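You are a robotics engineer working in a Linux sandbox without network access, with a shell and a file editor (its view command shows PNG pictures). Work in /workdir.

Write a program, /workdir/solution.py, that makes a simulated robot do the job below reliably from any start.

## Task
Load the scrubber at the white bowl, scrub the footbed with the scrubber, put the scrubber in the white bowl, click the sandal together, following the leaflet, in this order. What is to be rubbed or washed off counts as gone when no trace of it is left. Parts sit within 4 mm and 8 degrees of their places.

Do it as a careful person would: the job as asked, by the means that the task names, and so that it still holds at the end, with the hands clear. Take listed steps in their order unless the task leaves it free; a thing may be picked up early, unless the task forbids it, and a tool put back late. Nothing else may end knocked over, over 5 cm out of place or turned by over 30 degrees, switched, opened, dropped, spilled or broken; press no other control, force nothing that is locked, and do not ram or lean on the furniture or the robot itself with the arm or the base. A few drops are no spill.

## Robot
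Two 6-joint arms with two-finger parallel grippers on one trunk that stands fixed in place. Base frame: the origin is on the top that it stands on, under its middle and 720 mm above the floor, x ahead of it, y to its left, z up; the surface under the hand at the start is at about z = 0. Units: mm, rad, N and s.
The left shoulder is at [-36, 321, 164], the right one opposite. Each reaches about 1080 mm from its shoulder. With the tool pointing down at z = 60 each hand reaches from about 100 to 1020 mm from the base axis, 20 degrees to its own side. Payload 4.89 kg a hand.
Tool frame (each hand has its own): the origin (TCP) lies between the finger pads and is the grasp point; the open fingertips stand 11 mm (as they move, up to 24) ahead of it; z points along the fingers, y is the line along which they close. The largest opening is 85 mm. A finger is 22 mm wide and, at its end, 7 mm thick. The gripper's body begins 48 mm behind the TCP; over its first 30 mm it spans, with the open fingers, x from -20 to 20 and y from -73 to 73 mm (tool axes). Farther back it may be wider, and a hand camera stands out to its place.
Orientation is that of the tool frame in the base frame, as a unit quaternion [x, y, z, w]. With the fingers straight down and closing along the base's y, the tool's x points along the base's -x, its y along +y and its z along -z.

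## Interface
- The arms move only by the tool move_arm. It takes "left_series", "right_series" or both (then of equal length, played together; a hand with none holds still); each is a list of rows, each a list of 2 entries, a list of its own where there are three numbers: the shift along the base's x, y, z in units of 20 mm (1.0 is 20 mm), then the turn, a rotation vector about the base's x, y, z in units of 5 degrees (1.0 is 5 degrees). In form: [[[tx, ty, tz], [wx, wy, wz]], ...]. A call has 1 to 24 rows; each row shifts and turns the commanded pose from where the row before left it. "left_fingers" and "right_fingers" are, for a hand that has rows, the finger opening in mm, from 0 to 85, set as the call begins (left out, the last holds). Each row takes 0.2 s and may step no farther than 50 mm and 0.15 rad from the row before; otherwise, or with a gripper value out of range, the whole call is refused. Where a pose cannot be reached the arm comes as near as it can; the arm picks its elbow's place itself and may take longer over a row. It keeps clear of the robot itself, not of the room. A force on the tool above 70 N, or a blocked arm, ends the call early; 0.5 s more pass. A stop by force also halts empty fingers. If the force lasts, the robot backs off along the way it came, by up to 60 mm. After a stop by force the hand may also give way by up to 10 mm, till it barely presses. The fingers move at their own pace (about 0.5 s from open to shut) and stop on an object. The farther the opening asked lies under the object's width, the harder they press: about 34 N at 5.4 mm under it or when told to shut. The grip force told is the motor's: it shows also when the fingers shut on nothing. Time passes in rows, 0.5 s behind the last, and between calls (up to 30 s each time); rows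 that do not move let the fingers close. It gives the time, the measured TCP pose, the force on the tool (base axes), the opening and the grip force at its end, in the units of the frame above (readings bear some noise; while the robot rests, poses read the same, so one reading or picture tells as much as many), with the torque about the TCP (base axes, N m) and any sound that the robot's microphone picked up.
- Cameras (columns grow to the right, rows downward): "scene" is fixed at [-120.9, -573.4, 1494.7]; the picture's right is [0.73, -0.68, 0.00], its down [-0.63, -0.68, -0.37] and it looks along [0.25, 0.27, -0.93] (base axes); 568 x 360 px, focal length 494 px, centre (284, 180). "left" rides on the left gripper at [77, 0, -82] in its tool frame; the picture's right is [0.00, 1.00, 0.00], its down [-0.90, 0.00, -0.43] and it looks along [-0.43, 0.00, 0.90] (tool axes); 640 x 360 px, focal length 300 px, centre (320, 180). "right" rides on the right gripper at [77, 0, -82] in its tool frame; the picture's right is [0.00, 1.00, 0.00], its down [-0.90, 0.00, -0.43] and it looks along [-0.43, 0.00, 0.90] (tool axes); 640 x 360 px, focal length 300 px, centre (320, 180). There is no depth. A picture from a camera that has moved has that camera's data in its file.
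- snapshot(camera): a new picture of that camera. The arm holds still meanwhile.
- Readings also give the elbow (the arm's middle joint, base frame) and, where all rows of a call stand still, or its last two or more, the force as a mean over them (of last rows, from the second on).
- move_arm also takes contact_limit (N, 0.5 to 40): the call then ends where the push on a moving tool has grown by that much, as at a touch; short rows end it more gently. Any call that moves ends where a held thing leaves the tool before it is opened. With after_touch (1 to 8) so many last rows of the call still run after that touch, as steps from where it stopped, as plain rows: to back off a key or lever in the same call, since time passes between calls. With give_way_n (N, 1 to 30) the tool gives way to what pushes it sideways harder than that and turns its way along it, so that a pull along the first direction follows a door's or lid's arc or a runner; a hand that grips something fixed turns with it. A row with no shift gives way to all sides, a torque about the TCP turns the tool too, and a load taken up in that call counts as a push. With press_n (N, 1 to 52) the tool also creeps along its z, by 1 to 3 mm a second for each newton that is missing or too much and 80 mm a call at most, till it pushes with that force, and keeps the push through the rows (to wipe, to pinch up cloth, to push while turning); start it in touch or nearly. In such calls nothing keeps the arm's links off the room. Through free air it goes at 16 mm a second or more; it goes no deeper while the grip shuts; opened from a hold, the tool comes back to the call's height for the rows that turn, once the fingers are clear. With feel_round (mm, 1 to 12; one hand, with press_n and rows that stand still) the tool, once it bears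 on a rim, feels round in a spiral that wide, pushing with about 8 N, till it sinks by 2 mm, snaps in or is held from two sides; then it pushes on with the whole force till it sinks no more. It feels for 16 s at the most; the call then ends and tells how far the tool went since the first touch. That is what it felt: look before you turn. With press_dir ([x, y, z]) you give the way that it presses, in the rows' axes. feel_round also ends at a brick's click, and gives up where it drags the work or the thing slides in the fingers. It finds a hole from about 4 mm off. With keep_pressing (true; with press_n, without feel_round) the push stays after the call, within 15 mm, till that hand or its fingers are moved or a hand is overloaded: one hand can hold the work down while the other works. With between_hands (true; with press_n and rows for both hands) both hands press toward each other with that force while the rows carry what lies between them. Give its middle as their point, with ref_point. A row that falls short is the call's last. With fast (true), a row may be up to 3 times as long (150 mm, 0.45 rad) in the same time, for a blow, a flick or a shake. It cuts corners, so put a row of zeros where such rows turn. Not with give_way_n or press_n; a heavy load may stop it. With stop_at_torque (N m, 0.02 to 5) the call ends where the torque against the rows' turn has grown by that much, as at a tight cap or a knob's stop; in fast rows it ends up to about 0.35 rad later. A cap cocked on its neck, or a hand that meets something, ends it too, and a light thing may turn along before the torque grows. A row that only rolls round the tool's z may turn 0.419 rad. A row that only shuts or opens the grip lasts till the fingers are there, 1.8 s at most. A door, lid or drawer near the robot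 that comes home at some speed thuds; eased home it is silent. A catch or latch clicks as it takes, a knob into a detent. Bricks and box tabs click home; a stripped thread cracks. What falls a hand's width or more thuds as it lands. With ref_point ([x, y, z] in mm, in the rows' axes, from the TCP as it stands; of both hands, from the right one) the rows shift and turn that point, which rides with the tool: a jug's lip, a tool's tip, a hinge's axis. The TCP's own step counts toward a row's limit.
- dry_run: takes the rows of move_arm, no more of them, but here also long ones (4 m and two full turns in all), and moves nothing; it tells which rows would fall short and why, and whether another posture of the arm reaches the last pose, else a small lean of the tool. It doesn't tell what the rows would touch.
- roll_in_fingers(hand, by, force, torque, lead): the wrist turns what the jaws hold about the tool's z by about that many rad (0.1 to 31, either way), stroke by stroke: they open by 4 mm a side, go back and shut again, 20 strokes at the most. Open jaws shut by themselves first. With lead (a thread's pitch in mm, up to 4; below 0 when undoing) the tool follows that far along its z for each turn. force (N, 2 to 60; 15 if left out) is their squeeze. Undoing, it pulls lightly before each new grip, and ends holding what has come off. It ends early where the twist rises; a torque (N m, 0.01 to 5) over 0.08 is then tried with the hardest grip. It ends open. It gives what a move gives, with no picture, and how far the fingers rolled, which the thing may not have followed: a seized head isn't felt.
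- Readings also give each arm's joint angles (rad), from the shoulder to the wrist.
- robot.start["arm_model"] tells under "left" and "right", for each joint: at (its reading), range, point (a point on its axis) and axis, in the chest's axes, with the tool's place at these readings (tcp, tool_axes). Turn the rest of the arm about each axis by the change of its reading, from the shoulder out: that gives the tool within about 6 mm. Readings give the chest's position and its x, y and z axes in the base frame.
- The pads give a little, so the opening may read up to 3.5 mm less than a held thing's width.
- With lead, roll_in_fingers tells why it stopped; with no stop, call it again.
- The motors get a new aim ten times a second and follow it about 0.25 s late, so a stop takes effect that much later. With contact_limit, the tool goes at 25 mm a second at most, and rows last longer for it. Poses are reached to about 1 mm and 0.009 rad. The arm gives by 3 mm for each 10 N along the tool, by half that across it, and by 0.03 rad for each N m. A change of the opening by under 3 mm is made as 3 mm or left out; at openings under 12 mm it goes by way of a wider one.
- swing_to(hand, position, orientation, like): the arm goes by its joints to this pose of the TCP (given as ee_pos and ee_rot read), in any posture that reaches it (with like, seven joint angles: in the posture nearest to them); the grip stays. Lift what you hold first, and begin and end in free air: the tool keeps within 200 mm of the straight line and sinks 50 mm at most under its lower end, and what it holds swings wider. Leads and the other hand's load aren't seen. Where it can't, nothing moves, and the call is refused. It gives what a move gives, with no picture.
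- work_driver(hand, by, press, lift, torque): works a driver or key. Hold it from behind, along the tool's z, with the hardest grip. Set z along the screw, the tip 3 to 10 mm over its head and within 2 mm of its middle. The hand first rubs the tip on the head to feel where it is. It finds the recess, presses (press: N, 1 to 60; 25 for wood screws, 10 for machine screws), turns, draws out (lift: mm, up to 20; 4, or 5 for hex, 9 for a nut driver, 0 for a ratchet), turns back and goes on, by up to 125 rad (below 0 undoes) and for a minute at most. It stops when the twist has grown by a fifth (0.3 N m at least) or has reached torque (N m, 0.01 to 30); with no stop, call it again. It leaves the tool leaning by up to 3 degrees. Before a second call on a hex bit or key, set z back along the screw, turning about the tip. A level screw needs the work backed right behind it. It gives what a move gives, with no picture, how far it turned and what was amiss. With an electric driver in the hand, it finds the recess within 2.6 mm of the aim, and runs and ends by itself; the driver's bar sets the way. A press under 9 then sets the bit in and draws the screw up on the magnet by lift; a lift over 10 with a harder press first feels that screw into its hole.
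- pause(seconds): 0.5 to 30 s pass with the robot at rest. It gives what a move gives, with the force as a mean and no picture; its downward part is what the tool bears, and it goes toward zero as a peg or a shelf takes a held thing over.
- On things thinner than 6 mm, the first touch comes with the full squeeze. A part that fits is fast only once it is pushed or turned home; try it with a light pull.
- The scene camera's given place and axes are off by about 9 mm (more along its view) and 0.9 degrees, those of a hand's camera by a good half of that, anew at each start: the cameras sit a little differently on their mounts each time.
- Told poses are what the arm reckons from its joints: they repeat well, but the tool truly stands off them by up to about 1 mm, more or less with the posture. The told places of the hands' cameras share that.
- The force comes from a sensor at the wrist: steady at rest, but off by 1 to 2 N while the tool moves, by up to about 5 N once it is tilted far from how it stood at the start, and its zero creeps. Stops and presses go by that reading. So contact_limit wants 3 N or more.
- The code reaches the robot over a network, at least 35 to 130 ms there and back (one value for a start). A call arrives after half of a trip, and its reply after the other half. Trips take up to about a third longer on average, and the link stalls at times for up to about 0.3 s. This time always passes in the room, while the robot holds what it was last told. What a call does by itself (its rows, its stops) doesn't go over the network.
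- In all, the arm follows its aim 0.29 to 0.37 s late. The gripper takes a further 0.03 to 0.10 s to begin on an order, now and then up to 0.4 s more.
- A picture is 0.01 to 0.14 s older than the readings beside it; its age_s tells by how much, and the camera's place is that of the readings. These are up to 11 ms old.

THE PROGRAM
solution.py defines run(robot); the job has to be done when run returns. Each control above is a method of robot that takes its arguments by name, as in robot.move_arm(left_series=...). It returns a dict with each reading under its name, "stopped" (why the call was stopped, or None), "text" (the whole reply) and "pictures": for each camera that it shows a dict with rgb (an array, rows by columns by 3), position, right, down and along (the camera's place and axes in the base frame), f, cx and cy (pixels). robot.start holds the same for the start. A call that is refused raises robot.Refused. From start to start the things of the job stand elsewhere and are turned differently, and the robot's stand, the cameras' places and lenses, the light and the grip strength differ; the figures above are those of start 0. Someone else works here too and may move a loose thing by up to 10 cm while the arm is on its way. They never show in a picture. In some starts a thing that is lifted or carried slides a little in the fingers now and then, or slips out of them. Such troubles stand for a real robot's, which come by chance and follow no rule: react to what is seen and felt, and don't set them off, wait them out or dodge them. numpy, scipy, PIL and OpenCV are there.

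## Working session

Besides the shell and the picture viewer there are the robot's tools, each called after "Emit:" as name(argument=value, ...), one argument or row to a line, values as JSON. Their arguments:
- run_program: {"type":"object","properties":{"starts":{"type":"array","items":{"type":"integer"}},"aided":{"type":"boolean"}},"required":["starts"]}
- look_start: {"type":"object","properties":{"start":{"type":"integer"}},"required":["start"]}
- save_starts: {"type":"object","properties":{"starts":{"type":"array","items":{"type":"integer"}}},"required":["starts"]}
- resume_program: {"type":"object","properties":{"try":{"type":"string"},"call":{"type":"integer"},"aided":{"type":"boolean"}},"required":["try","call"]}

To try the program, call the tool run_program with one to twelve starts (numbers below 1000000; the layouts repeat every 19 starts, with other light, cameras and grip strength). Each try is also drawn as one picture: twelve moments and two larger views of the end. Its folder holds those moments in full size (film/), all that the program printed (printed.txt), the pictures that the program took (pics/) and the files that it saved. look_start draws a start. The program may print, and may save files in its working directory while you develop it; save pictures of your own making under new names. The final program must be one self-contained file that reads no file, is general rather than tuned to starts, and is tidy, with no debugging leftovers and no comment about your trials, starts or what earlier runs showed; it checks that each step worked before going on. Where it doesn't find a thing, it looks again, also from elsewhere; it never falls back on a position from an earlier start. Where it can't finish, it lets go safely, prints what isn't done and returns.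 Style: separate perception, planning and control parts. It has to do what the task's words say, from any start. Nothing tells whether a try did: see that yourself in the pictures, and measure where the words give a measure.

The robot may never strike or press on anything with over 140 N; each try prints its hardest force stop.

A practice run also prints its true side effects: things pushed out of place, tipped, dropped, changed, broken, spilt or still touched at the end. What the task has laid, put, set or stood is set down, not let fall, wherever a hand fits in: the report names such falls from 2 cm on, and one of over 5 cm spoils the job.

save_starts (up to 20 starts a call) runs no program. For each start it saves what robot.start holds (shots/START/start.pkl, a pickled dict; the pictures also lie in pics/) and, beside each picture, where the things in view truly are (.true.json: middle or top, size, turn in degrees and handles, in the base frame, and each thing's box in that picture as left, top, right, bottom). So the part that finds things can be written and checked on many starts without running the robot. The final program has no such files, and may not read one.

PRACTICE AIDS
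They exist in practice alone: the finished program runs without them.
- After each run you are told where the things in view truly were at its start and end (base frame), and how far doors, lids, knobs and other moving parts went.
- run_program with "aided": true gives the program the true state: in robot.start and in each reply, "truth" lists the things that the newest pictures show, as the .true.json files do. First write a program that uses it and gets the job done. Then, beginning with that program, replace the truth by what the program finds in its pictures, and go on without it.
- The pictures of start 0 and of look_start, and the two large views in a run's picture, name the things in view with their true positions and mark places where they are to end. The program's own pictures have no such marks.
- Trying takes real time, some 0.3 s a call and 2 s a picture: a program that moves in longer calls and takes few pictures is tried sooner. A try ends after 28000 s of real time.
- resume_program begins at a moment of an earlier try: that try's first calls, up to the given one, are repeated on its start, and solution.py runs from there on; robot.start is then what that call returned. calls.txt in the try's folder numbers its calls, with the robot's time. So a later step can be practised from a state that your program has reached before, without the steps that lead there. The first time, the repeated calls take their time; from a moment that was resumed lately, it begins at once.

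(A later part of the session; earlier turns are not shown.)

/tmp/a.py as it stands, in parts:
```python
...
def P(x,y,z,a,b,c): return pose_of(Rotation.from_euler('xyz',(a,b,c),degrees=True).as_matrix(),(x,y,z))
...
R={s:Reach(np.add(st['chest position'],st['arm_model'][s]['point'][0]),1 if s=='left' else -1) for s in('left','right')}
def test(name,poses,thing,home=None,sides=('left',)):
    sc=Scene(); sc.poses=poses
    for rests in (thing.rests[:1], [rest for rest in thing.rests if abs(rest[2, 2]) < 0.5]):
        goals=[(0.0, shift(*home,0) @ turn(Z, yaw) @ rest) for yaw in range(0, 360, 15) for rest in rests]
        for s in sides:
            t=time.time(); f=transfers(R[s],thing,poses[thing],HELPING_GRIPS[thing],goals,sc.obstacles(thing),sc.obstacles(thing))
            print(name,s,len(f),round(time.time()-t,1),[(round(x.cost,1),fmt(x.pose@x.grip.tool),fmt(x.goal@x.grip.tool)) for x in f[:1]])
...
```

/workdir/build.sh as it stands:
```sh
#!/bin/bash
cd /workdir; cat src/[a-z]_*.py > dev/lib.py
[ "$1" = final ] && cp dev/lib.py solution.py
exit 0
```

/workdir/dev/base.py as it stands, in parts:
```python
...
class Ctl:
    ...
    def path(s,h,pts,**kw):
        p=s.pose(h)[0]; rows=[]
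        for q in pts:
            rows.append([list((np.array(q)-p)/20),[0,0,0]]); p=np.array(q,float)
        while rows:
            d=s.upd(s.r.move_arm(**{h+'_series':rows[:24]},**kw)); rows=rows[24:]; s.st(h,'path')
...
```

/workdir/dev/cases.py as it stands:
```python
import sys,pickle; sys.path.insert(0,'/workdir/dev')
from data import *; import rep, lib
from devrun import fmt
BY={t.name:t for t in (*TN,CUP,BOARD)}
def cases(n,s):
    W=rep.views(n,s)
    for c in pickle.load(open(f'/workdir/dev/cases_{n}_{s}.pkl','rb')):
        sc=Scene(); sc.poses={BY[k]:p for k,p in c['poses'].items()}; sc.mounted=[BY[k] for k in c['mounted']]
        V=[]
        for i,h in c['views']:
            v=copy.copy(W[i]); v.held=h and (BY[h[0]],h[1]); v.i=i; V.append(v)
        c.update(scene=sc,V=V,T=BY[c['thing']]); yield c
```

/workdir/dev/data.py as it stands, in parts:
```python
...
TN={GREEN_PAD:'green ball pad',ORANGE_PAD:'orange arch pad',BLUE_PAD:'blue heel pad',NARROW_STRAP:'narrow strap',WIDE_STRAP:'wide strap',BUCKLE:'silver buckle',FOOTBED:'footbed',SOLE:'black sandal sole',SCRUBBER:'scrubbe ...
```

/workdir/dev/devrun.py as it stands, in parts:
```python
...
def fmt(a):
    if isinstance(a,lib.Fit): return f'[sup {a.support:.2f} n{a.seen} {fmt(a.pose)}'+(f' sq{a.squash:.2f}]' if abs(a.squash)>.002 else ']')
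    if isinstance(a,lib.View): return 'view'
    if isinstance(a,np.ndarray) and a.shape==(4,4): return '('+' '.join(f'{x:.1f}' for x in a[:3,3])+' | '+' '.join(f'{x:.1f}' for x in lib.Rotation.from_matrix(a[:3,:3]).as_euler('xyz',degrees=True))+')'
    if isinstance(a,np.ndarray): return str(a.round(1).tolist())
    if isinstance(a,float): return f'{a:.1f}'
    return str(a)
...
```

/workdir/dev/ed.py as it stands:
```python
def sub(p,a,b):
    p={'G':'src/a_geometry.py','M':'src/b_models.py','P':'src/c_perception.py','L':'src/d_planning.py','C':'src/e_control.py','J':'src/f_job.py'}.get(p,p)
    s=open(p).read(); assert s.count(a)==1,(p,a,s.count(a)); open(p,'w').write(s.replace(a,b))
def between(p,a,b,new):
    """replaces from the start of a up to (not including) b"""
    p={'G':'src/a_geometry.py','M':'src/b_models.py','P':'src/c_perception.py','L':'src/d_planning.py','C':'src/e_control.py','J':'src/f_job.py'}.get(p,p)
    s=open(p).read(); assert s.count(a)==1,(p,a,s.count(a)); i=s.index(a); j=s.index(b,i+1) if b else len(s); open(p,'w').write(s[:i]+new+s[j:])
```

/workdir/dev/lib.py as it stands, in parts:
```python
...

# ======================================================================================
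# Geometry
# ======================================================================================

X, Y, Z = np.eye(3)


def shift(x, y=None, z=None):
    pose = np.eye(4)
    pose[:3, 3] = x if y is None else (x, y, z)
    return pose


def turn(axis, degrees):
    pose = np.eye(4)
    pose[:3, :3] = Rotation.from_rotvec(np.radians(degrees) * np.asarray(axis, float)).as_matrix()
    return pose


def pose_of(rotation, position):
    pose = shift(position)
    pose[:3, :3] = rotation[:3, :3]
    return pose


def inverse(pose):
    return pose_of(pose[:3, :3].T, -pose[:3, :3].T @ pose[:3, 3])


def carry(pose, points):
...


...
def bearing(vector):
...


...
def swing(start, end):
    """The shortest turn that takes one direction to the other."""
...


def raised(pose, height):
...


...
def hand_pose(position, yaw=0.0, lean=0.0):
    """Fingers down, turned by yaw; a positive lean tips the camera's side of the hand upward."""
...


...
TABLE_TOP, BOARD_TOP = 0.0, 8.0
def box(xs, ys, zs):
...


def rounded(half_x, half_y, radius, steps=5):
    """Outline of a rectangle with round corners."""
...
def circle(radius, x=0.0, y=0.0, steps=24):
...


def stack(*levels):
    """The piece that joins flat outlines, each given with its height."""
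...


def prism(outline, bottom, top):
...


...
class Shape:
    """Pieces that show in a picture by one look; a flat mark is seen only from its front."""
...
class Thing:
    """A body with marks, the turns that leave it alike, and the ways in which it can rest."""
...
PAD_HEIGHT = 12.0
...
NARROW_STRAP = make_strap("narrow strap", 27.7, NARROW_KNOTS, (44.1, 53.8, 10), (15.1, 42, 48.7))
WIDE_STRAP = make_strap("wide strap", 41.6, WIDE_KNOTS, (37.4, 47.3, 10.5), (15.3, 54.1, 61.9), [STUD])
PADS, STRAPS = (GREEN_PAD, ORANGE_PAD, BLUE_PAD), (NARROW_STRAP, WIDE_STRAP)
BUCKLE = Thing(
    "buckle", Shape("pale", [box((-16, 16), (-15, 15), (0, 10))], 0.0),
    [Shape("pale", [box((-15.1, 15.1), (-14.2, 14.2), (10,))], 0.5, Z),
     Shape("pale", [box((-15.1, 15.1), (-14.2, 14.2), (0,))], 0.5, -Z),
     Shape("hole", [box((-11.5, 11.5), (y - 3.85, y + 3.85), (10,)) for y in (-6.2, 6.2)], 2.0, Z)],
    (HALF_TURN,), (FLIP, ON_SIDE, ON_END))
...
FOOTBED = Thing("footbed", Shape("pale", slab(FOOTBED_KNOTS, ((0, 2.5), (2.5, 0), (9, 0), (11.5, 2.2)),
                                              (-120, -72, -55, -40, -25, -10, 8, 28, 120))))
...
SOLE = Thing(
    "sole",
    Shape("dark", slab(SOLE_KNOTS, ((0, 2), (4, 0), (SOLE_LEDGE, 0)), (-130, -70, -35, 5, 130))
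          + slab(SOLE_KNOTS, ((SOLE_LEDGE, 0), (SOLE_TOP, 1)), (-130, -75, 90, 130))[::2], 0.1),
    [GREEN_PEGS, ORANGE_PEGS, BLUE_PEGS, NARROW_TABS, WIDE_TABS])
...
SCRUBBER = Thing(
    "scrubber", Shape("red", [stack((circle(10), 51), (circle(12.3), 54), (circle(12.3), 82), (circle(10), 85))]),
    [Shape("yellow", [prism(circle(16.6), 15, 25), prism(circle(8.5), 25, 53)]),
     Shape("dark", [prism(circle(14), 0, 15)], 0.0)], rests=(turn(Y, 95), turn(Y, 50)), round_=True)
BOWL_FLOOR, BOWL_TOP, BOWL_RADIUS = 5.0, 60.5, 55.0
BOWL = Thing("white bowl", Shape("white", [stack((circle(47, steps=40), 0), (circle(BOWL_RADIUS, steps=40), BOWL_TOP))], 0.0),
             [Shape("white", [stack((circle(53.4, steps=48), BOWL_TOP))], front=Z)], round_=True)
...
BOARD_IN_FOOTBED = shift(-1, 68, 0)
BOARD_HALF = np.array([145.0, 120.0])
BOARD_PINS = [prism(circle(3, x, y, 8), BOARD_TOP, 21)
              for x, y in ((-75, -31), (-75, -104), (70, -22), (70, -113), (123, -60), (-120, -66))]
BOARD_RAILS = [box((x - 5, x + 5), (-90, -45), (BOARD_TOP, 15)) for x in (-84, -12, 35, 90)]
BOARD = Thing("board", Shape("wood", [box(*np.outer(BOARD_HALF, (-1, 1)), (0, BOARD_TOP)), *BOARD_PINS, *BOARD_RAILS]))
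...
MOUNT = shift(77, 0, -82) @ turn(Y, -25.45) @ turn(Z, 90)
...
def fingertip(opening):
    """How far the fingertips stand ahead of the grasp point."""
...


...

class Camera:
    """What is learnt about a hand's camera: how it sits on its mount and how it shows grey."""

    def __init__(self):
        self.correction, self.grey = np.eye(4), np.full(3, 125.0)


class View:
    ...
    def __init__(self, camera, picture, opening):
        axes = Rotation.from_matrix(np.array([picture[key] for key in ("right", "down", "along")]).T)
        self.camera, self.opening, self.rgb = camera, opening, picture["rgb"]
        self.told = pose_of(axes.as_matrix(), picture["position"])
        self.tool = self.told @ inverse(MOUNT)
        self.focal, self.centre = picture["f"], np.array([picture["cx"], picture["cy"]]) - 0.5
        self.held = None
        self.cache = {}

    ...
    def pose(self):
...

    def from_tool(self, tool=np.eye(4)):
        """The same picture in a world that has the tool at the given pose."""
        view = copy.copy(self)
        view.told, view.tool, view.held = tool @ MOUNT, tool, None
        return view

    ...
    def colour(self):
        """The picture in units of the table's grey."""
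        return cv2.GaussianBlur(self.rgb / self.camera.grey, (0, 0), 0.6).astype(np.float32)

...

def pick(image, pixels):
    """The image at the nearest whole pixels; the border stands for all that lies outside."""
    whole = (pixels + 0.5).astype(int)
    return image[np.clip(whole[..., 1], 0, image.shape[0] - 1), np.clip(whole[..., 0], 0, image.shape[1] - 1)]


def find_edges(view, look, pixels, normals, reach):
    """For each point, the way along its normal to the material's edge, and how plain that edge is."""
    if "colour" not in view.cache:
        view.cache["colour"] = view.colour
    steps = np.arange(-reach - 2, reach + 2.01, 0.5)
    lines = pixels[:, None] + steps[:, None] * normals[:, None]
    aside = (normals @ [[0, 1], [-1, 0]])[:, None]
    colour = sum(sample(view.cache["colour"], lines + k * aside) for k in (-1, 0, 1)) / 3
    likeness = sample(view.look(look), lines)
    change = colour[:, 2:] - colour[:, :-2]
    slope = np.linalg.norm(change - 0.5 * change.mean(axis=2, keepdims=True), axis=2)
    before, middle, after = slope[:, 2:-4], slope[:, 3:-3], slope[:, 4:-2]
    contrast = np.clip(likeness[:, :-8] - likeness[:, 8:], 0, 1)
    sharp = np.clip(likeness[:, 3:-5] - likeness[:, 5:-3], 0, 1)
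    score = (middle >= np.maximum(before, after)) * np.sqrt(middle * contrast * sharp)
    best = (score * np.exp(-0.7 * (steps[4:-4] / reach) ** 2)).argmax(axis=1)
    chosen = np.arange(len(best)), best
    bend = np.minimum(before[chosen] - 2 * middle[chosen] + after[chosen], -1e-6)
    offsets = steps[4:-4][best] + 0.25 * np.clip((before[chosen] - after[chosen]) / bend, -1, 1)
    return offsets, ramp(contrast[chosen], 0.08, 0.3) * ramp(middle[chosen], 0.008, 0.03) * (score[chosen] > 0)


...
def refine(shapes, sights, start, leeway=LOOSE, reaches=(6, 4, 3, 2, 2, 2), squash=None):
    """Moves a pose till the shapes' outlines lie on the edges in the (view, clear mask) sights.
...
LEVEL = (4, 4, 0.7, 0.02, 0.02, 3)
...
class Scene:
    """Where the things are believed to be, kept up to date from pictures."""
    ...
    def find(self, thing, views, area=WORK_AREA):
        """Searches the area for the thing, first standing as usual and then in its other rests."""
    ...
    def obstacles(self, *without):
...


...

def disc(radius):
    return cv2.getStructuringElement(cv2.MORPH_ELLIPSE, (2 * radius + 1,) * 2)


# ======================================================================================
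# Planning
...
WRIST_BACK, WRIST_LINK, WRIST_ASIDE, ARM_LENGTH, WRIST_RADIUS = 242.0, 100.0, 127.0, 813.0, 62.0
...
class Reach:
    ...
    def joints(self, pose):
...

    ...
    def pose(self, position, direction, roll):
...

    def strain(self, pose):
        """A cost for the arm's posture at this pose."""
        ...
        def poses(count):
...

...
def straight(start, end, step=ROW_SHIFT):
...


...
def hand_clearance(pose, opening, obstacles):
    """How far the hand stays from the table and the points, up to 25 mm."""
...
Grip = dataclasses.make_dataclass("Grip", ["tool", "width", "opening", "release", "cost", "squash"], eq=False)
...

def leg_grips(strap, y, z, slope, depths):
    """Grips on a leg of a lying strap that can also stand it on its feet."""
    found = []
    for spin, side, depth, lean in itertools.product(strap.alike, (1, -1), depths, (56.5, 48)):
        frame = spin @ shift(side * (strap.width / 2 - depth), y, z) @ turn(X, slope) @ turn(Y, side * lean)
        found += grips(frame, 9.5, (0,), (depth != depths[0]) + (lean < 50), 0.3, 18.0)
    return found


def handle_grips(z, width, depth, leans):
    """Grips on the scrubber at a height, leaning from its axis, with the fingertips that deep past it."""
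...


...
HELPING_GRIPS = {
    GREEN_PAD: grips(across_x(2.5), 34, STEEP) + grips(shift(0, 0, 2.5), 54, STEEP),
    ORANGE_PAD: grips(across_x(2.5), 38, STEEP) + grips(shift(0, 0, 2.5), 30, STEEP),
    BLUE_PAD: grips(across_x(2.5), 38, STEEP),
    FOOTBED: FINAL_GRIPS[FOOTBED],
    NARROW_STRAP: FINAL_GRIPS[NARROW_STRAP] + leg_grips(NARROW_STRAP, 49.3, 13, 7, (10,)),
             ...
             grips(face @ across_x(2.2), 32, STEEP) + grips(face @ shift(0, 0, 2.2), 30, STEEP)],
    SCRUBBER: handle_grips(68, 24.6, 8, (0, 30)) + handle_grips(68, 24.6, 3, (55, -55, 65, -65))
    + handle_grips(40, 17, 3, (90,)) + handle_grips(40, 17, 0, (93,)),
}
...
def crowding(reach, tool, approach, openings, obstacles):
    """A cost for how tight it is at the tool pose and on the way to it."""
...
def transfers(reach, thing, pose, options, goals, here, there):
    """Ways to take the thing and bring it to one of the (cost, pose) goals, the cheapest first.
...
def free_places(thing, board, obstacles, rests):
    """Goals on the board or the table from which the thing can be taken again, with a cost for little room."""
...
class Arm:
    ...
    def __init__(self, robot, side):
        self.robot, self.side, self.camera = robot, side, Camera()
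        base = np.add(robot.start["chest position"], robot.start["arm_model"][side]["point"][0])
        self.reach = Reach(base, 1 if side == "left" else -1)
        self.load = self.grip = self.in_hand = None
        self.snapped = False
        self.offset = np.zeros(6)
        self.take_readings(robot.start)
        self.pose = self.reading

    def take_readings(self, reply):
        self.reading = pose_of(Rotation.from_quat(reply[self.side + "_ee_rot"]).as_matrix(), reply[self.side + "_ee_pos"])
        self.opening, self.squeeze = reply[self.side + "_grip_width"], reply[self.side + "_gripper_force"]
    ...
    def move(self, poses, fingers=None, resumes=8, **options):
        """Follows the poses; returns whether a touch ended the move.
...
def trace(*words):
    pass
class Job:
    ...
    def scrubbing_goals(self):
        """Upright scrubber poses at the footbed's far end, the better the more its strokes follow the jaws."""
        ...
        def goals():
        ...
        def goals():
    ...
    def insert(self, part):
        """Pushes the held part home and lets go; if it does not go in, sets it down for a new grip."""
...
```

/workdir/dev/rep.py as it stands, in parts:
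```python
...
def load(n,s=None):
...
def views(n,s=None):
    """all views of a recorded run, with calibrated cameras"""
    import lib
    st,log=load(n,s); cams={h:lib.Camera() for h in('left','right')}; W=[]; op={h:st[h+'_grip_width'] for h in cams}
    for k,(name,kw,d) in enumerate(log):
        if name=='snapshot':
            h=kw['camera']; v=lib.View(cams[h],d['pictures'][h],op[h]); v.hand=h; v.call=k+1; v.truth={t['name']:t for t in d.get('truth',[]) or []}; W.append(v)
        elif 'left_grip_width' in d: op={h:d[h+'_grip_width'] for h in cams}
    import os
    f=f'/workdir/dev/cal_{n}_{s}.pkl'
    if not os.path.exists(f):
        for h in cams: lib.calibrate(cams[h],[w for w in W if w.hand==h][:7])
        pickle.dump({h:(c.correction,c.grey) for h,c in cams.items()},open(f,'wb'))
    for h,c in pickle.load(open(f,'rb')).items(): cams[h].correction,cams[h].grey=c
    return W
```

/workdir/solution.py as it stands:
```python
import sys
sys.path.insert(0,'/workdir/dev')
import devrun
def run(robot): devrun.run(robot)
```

```bash
cd /workdir; cat > /tmp/e.py <<'E'
import sys; sys.path.insert(0,'/workdir/dev')
from ed import *
between('P','''class Camera:''','''        self.focal, self.centre''','''def told_pose(picture):
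    axes = Rotation.from_matrix(np.array([picture[key] for key in ("right", "down", "along")]).T)
    return pose_of(axes.as_matrix(), picture["position"])


class Camera:
    """A hand's camera: its told mount, how it truly sits there and how it shows grey."""

    def __init__(self, tool, picture):
        off = (inverse(tool @ MOUNT) @ told_pose(picture))[:3, 3]
        self.mount = MOUNT @ shift(np.where(np.abs(off) > READING_NOISE, off, 0))
        self.correction, self.grey = np.eye(4), np.full(3, 125.0)


class View:
    """One picture of a hand's camera, with the place that it was taken from."""

    def __init__(self, camera, picture, opening):
        self.camera, self.opening, self.rgb = camera, opening, picture["rgb"]
        self.told = told_pose(picture)
        self.tool = self.told @ inverse(camera.mount)
''')
sub('P','view.told, view.tool, view.held = tool @ MOUNT, tool, None','view.told, view.tool, view.held = tool @ self.camera.mount, tool, None')
sub('P','''# ======================================================================================


def ramp''','''# ======================================================================================

READING_NOISE = np.array([1.6, 1.6, 0.9])


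def ramp''')
sub('C','''        self.robot, self.side, self.camera = robot, side, Camera()
''','''        self.robot, self.side = robot, side
''')
sub('C','''        self.pose = self.reading

''','''        self.pose = self.reading
        self.camera = Camera(self.reading, robot.start["pictures"][side])

''')
sub('dev/rep.py',"cams={h:lib.Camera() for h in('left','right')}","cams={h:lib.Camera(lib.pose_of(lib.Rotation.from_quat(st[h+'_ee_rot']).as_matrix(),st[h+'_ee_pos']),st['pictures'][h]) for h in('left','right')}")
E
python3 /tmp/e.py; ./build.sh; rm dev/cal_2[23]_126.pkl; cat > /tmp/d.py <<'E'
import sys; sys.path.insert(0,'/workdir/dev')
from cases import *
W=rep.views(23,126); V=W[:7]; print(fmt(V[0].camera.correction),fmt(inverse(MOUNT)@V[0].camera.mount))
sc=Scene()
for t in (SOLE,*PADS,FOOTBED): sc.find(t,V); print(t.name,fmt(carry(sc.poses[t],t.middle)),[v.truth[TN[t]]['centre'] for v in V if TN[t] in v.truth][:1])
E
python3 /tmp/d.py; python3 - <<'E'
import pickle,glob
print([f for f in glob.glob('/workdir/shots/*/start.pkl') if set(pickle.load(open(f,'rb'))['pictures'])!={'left','right','scene'}])
E
```

```text
(-2.3 -4.2 -16.4 | -0.2 0.0 -0.4) (0.0 0.0 4.3 | 0.0 0.0 0.0)
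sole [235.7, -84.7, 15.5] [[236.0, -85.0, 15.0]]
green pad [436.2, -470.3, 14.3] [[436.0, -470.0, 14.0]]
orange pad [437.5, -395.4, 14.7] [[438.0, -395.0, 14.0]]
blue pad [377.9, -565.0, 6.0] [[378.0, -565.0, 6.0]]
footbed [281.0, -382.2, 22.0] [[281.0, -382.0, 22.0]]
[]
```

```bash
cd /workdir; cat > /tmp/e.py <<'E'
import sys; sys.path.insert(0,'/workdir/dev')
from ed import *
sub('L','handle_grips(68, 24.6, 3, (55, -55, 65, -65))','handle_grips(68, 24.6, 3, (-55, -65))')
sub('L','handle_grips(40, 17, 3, (90,)) + handle_grips(40, 17, 0, (93,)),','handle_grips(40, 17, 3, (-92,)) + handle_grips(40, 17, 0, (-92,)),')
sub('L','depths, (56.5, 48)):','depths, (56.5, 48, 135)):')
sub('L','"""Grips on a leg of a lying strap that can also stand it on its feet."""','"""Slanting grips on a strap\'s leg, which can turn it from its back to its side and from there to its feet."""')
E
python3 /tmp/e.py; ./build.sh; cat >> /tmp/a.py <<'E'
test('table',{SOLE:P(235.5,-84.9,0,0,0,163.6),BOWL:P(360.8,281.4,0,0,0,0),SCRUBBER:P(337.4,23.3,17.3,-130.4,84.4,12.8)},SCRUBBER,(246,116))
W=rep.views(23,126); sc=Scene()
for t in (WIDE_STRAP,BUCKLE,FOOTBED): sc.find(t,W[:7])
lying=sc.poses.pop(FOOTBED); sc.poses[BOARD] = shift(*lying[:2, 3], 0) @ turn(Z, bearing(lying[:3, 0])) @ BOARD_IN_FOOTBED
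sc.poses[SOLE]=P(236,-85,0,0,0,157); thing=NARROW_STRAP; sc.poses[thing]=P(352.3,-201.5,50,177.2,.2,-56.5)
for rests in (thing.rests[:1], [rest for rest in thing.rests if abs(rest[2, 2]) < 0.5]):
    t=time.time(); goals=free_places(thing,sc.poses[BOARD],sc.obstacles(thing),rests)
    f=transfers(R['right'],thing,sc.poses[thing],HELPING_GRIPS[thing],goals,sc.obstacles(thing),sc.obstacles(thing))
    print('strap',len(goals),len(f),round(time.time()-t,1),[(round(x.cost,1),fmt(x.pose@x.grip.tool),fmt(x.goal@x.grip.tool)) for x in f[:1]])
E
python3 /tmp/a.py | grep "bowl\|table\|strap"
```

```text
bowl left 0 0.8 []
bowl left 12 0.7 [(np.float64(3.4), '(324.9 278.0 49.0 | -177.7 -0.6 -152.3)', '(255.9 163.6 39.8 | 180.0 -3.0 150.0)')]
table left 18 1.6 [(np.float64(5.0), '(272.0 70.9 29.2 | 174.6 38.5 139.9)', '(258.1 103.9 79.9 | 180.0 -55.0 135.0)')]
table left 96 0.5 [(np.float64(3.4), '(304.1 46.4 35.6 | 175.7 1.6 143.2)', '(247.0 115.0 36.8 | 180.0 3.0 135.0)')]
strap 269 0 24.7 []
strap 242 24 14.0 [(np.float64(3.5), '(383.8 -155.7 51.4 | 166.3 -44.0 -46.9)', '(345.8 -484.6 42.7 | -180.0 45.0 127.0)')]
```

```bash
cd /workdir; awk 'length>118{print FILENAME":"FNR": "length": "$0}' src/*.py; grep -n "trace" src/*.py | cut -c1-60; python3 -m pyflakes dev/lib.py 2>&1 | head
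```

```text
src/b_models.py:117: 121:     body = Shape(look, [prism(circle(radius, steps=32) if is_round else rounded(half_x, half_y, radius), 0, PAD_HEIGHT)])
src/b_models.py:189: 126: BOWL = Thing("white bowl", Shape("white", [stack((circle(47, steps=40), 0), (circle(BOWL_RADIUS, steps=40), BOWL_TOP))], 0.0),
src/b_models.py:201: 119: BOARD = Thing("board", Shape("wood", [box(*np.outer(BOARD_HALF, (-1, 1)), (0, BOARD_TOP)), *BOARD_PINS, *BOARD_RAILS]))
src/c_perception.py:241: 120:         shown = [shape for shape in shapes if shape.weight and (shape.front is None or rest[2, :3] @ shape.front > 0.5)]
src/c_perception.py:492: 122:             fit = refine(shapes, sights, pose_of(swing(fit.pose[:3, 2], Z) @ fit.pose, fit.pose[:3, 3]), LEVEL, (3, 2, 2))
src/c_perception.py:558: 122:         plain = cv2.GaussianBlur(plain * shown, (0, 0), 1.0) / (cv2.GaussianBlur(shown * 1.0, (0, 0), 1.0) + 1e-6) * shown
src/d_planning.py:102: 122:     return min(hand_clearance(pose, opening, obstacles), to_wrist.min(initial=25), joints[:, 2].min() - WRIST_RADIUS - 20)
src/d_planning.py:160: 122:     return [Grip(frame @ hand_pose((0, 0, 9 * abs(np.sin(np.radians(lean)))), yaw, lean) @ shift(0, 0, -fingertip(width)),
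src/d_planning.py:254: 119:                 cost += max(crowding(reach, tool, way, (grip.release, grip.width), there) for way in (Z, -tool[:3, 2]))
src/e_control.py:55: 122:         self.reading = pose_of(Rotation.from_quat(reply[self.side + "_ee_rot"]).as_matrix(), reply[self.side + "_ee_pos"])
src/f_job.py:324: 124:         arm.move(soaking + straight(arm.pose, dripping[0], 10.0) + dripping + straight(dripping[0], raised(tool, 75), 15.0))
src/f_job.py:338: 119:         goals = sorted(self.scrubbing_goals()[0], key=lambda goal: goal[0] + arm.reach.strain(goal[1] @ arm.grip.tool))
src/f_job.py:25:def trace(*words):
src/f_job.py:169:        trace("in hand", arm.load.name, fit
src/f_job.py:209:        trace("grip", thing.name, tool, gap
src/f_job.py:283:        trace("set down", thing.name, arm.p
src/f_job.py:320:        trace("dip", arm.pose[2, 3] - tool[
src/f_job.py:355:        trace("touch", arm.pose[2, 3] - fir
src/f_job.py:359:        trace("scrub", arm.pose[:3, 3], arm
src/f_job.py:369:        trace("dirt", len(spots), seen * 10
src/f_job.py:453:            trace("felt", (arm.pose[:3, 3] 
src/f_job.py:455:            trace("pressed", (reached[:3, 3
src/f_job.py:471:        trace("seated", part.name, away, tu
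python3.13: No module named pyflakes
```

```bash
cd /workdir; cat > /tmp/e.py <<'E'
import sys; sys.path.insert(0,'/workdir/dev')
from ed import *
sub('M','''    body = Shape(look, [prism(circle(radius, steps=32) if is_round else rounded(half_x, half_y, radius), 0, PAD_HEIGHT)])
''','''    rim = circle(radius, steps=32) if is_round else rounded(half_x, half_y, radius)
    body = Shape(look, [prism(rim, 0, PAD_HEIGHT)])
''')
sub('M','''BOWL = Thing("white bowl", Shape("white", [stack((circle(47, steps=40), 0), (circle(BOWL_RADIUS, steps=40), BOWL_TOP))], 0.0),
             [Shape(''','''BOWL = Thing(
    "white bowl", Shape("white", [stack((circle(47, steps=40), 0), (circle(BOWL_RADIUS, steps=40), BOWL_TOP))], 0.0),
    [Shape(''')
sub('M','''BOARD = Thing("board", Shape("wood", [box(*np.outer(BOARD_HALF, (-1, 1)), (0, BOARD_TOP)), *BOARD_PINS, *BOARD_RAILS]))''',
'''BOARD_PLATE = box(*np.outer(BOARD_HALF, (-1, 1)), (0, BOARD_TOP))
BOARD = Thing("board", Shape("wood", [BOARD_PLATE, *BOARD_PINS, *BOARD_RAILS]))''')
sub('P','''        shown = [shape for shape in shapes if shape.weight and (shape''','''        shown = [shape for shape in shapes
                 if shape.weight and (shape''')
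sub('P','''            fit = refine(shapes, sights, pose_of(swing(fit.pose[:3, 2], Z) @ fit.pose, fit.pose[:3, 3]), LEVEL, (3, 2, 2))
''','''            level = pose_of(swing(fit.pose[:3, 2], Z) @ fit.pose, fit.pose[:3, 3])
            fit = refine(shapes, sights, level, LEVEL, (3, 2, 2))
''')
sub('P','''        plain = cv2.GaussianBlur(plain * shown, (0, 0), 1.0) / (cv2.GaussianBlur(shown * 1.0, (0, 0), 1.0) + 1e-6) * shown
''','''        plain = shown * blurred(plain * shown) / (blurred(shown * 1.0) + 1e-6)
''')
sub('P','''

def disc(radius):
    return cv2.getStructuringElement(cv2.MORPH_ELLIPSE, (2 * radius + 1,) * 2)
''','')
sub('P','''def told_pose(picture):''','''def pick(image, pixels):
    """The image at the nearest whole pixels; the border stands for all that lies outside."""
    whole = (pixels + 0.5).astype(int)
    return image[np.clip(whole[..., 1], 0, image.shape[0] - 1), np.clip(whole[..., 0], 0, image.shape[1] - 1)]


def blurred(image, spread=1.0):
    return cv2.GaussianBlur(image, (0, 0), spread)


def disc(radius):
    return cv2.getStructuringElement(cv2.MORPH_ELLIPSE, (2 * radius + 1,) * 2)


def told_pose(picture):''')
s=open('src/c_perception.py').read(); i=s.rindex('def pick(image'); j=s.index('def find_edges'); open('src/c_perception.py','w').write(s[:i]+s[j:])
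sub('P','cv2.GaussianBlur(self.rgb / self.camera.grey, (0, 0), 0.6).astype','blurred(self.rgb / self.camera.grey, 0.6).astype')
sub('L','''    return min(hand_clearance(pose, opening, obstacles), to_wrist.min(initial=25), joints[:, 2].min() - WRIST_RADIUS - 20)
''','''    over_table = joints[:, 2].min() - WRIST_RADIUS - 20
    return min(hand_clearance(pose, opening, obstacles), to_wrist.min(initial=25), over_table)
''')
between('L','''    return [Grip(frame @ hand_pose''','''

def leg_grips''','''    found = []
    for lean, yaw, spare in itertools.product(leans, (0, 180), (16, 8)):
        tips = frame @ hand_pose((0, 0, 9 * abs(np.sin(np.radians(lean)))), yaw, lean)
        found.append(Grip(tips @ shift(0, 0, -fingertip(width)), width, width + spare, width + play,
                          cost + abs(lean) / 20 + (spare < 10), squash))
    return found
''')
sub('L','''                cost += max(crowding(reach, tool, way, (grip.release, grip.width), there) for way in (Z, -tool[:3, 2]))
''','''                cost += max(crowding(reach, tool, way, (grip.release, grip.width), there)
                            for way in (Z, -tool[:3, 2]))
''')
sub('C','''        self.reading = pose_of(Rotation.from_quat(reply[self.side + "_ee_rot"]).as_matrix(), reply[self.side + "_ee_pos"])
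''','''        rotation = Rotation.from_quat(reply[self.side + "_ee_rot"])
        self.reading = pose_of(rotation.as_matrix(), reply[self.side + "_ee_pos"])
''')
sub('J','''        arm.move(soaking + straight(arm.pose, dripping[0], 10.0) + dripping + straight(dripping[0], raised(tool, 75), 15.0))
''','''        rising, leaving = straight(arm.pose, dripping[0], 10.0), straight(dripping[0], raised(tool, 75), 15.0)
        arm.move(soaking + rising + dripping + leaving)
''')
sub('J','''        goals = sorted(self.scrubbing_goals()[0], key=lambda goal: goal[0] + arm.reach.strain(goal[1] @ arm.grip.tool))
''','''        goals = self.scrubbing_goals()[0]
        goals.sort(key=lambda goal: goal[0] + arm.reach.strain(goal[1] @ arm.grip.tool))
''')
E
python3 /tmp/e.py; cat > build.sh <<'E'
#!/bin/bash
cd /workdir; cat src/[a-z]_*.py > dev/lib.py
[ "$1" = final ] && python3 - <<'P'
import re
s=open('dev/lib.py').read()
s=s.replace('def trace(*words):\n    pass\n\n\n','')
s=re.sub(r'(?m)^ +trace\(.*\n','',s)
assert 'trace' not in s
open('solution.py','w').write(s)
P
exit 0
E
./build.sh final; awk 'length>118' solution.py; python3 -c "
import time; t=time.time(); import solution; print(time.time()-t)"; python3 /tmp/a.py | grep "bowl\|table\|strap" | cut -c1-60; python3 /tmp/d.py; rm -rf __pycache__; cp dev/lib.py dev/lib024.py
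```

```text
0.8374292850494385
bowl left 0 0.9 []
bowl left 12 0.7 [(np.float64(3.4), '(324.9 278.0 49.0 | -17
table left 18 1.7 [(np.float64(5.0), '(272.0 70.9 29.2 | 174
table left 96 0.6 [(np.float64(3.4), '(304.1 46.4 35.6 | 175
strap 269 0 27.0 []
strap 242 24 14.3 [(np.float64(3.5), '(383.8 -155.7 51.4 | 1
(-2.3 -4.2 -16.4 | -0.2 0.0 -0.4) (0.0 0.0 4.3 | 0.0 0.0 0.0)
sole [235.7, -84.7, 15.5] [[236.0, -85.0, 15.0]]
green pad [436.2, -470.3, 14.3] [[436.0, -470.0, 14.0]]
orange pad [437.5, -395.4, 14.7] [[438.0, -395.0, 14.0]]
blue pad [377.9, -565.0, 6.0] [[378.0, -565.0, 6.0]]
footbed [281.0, -382.2, 22.0] [[281.0, -382.0, 22.0]]
```

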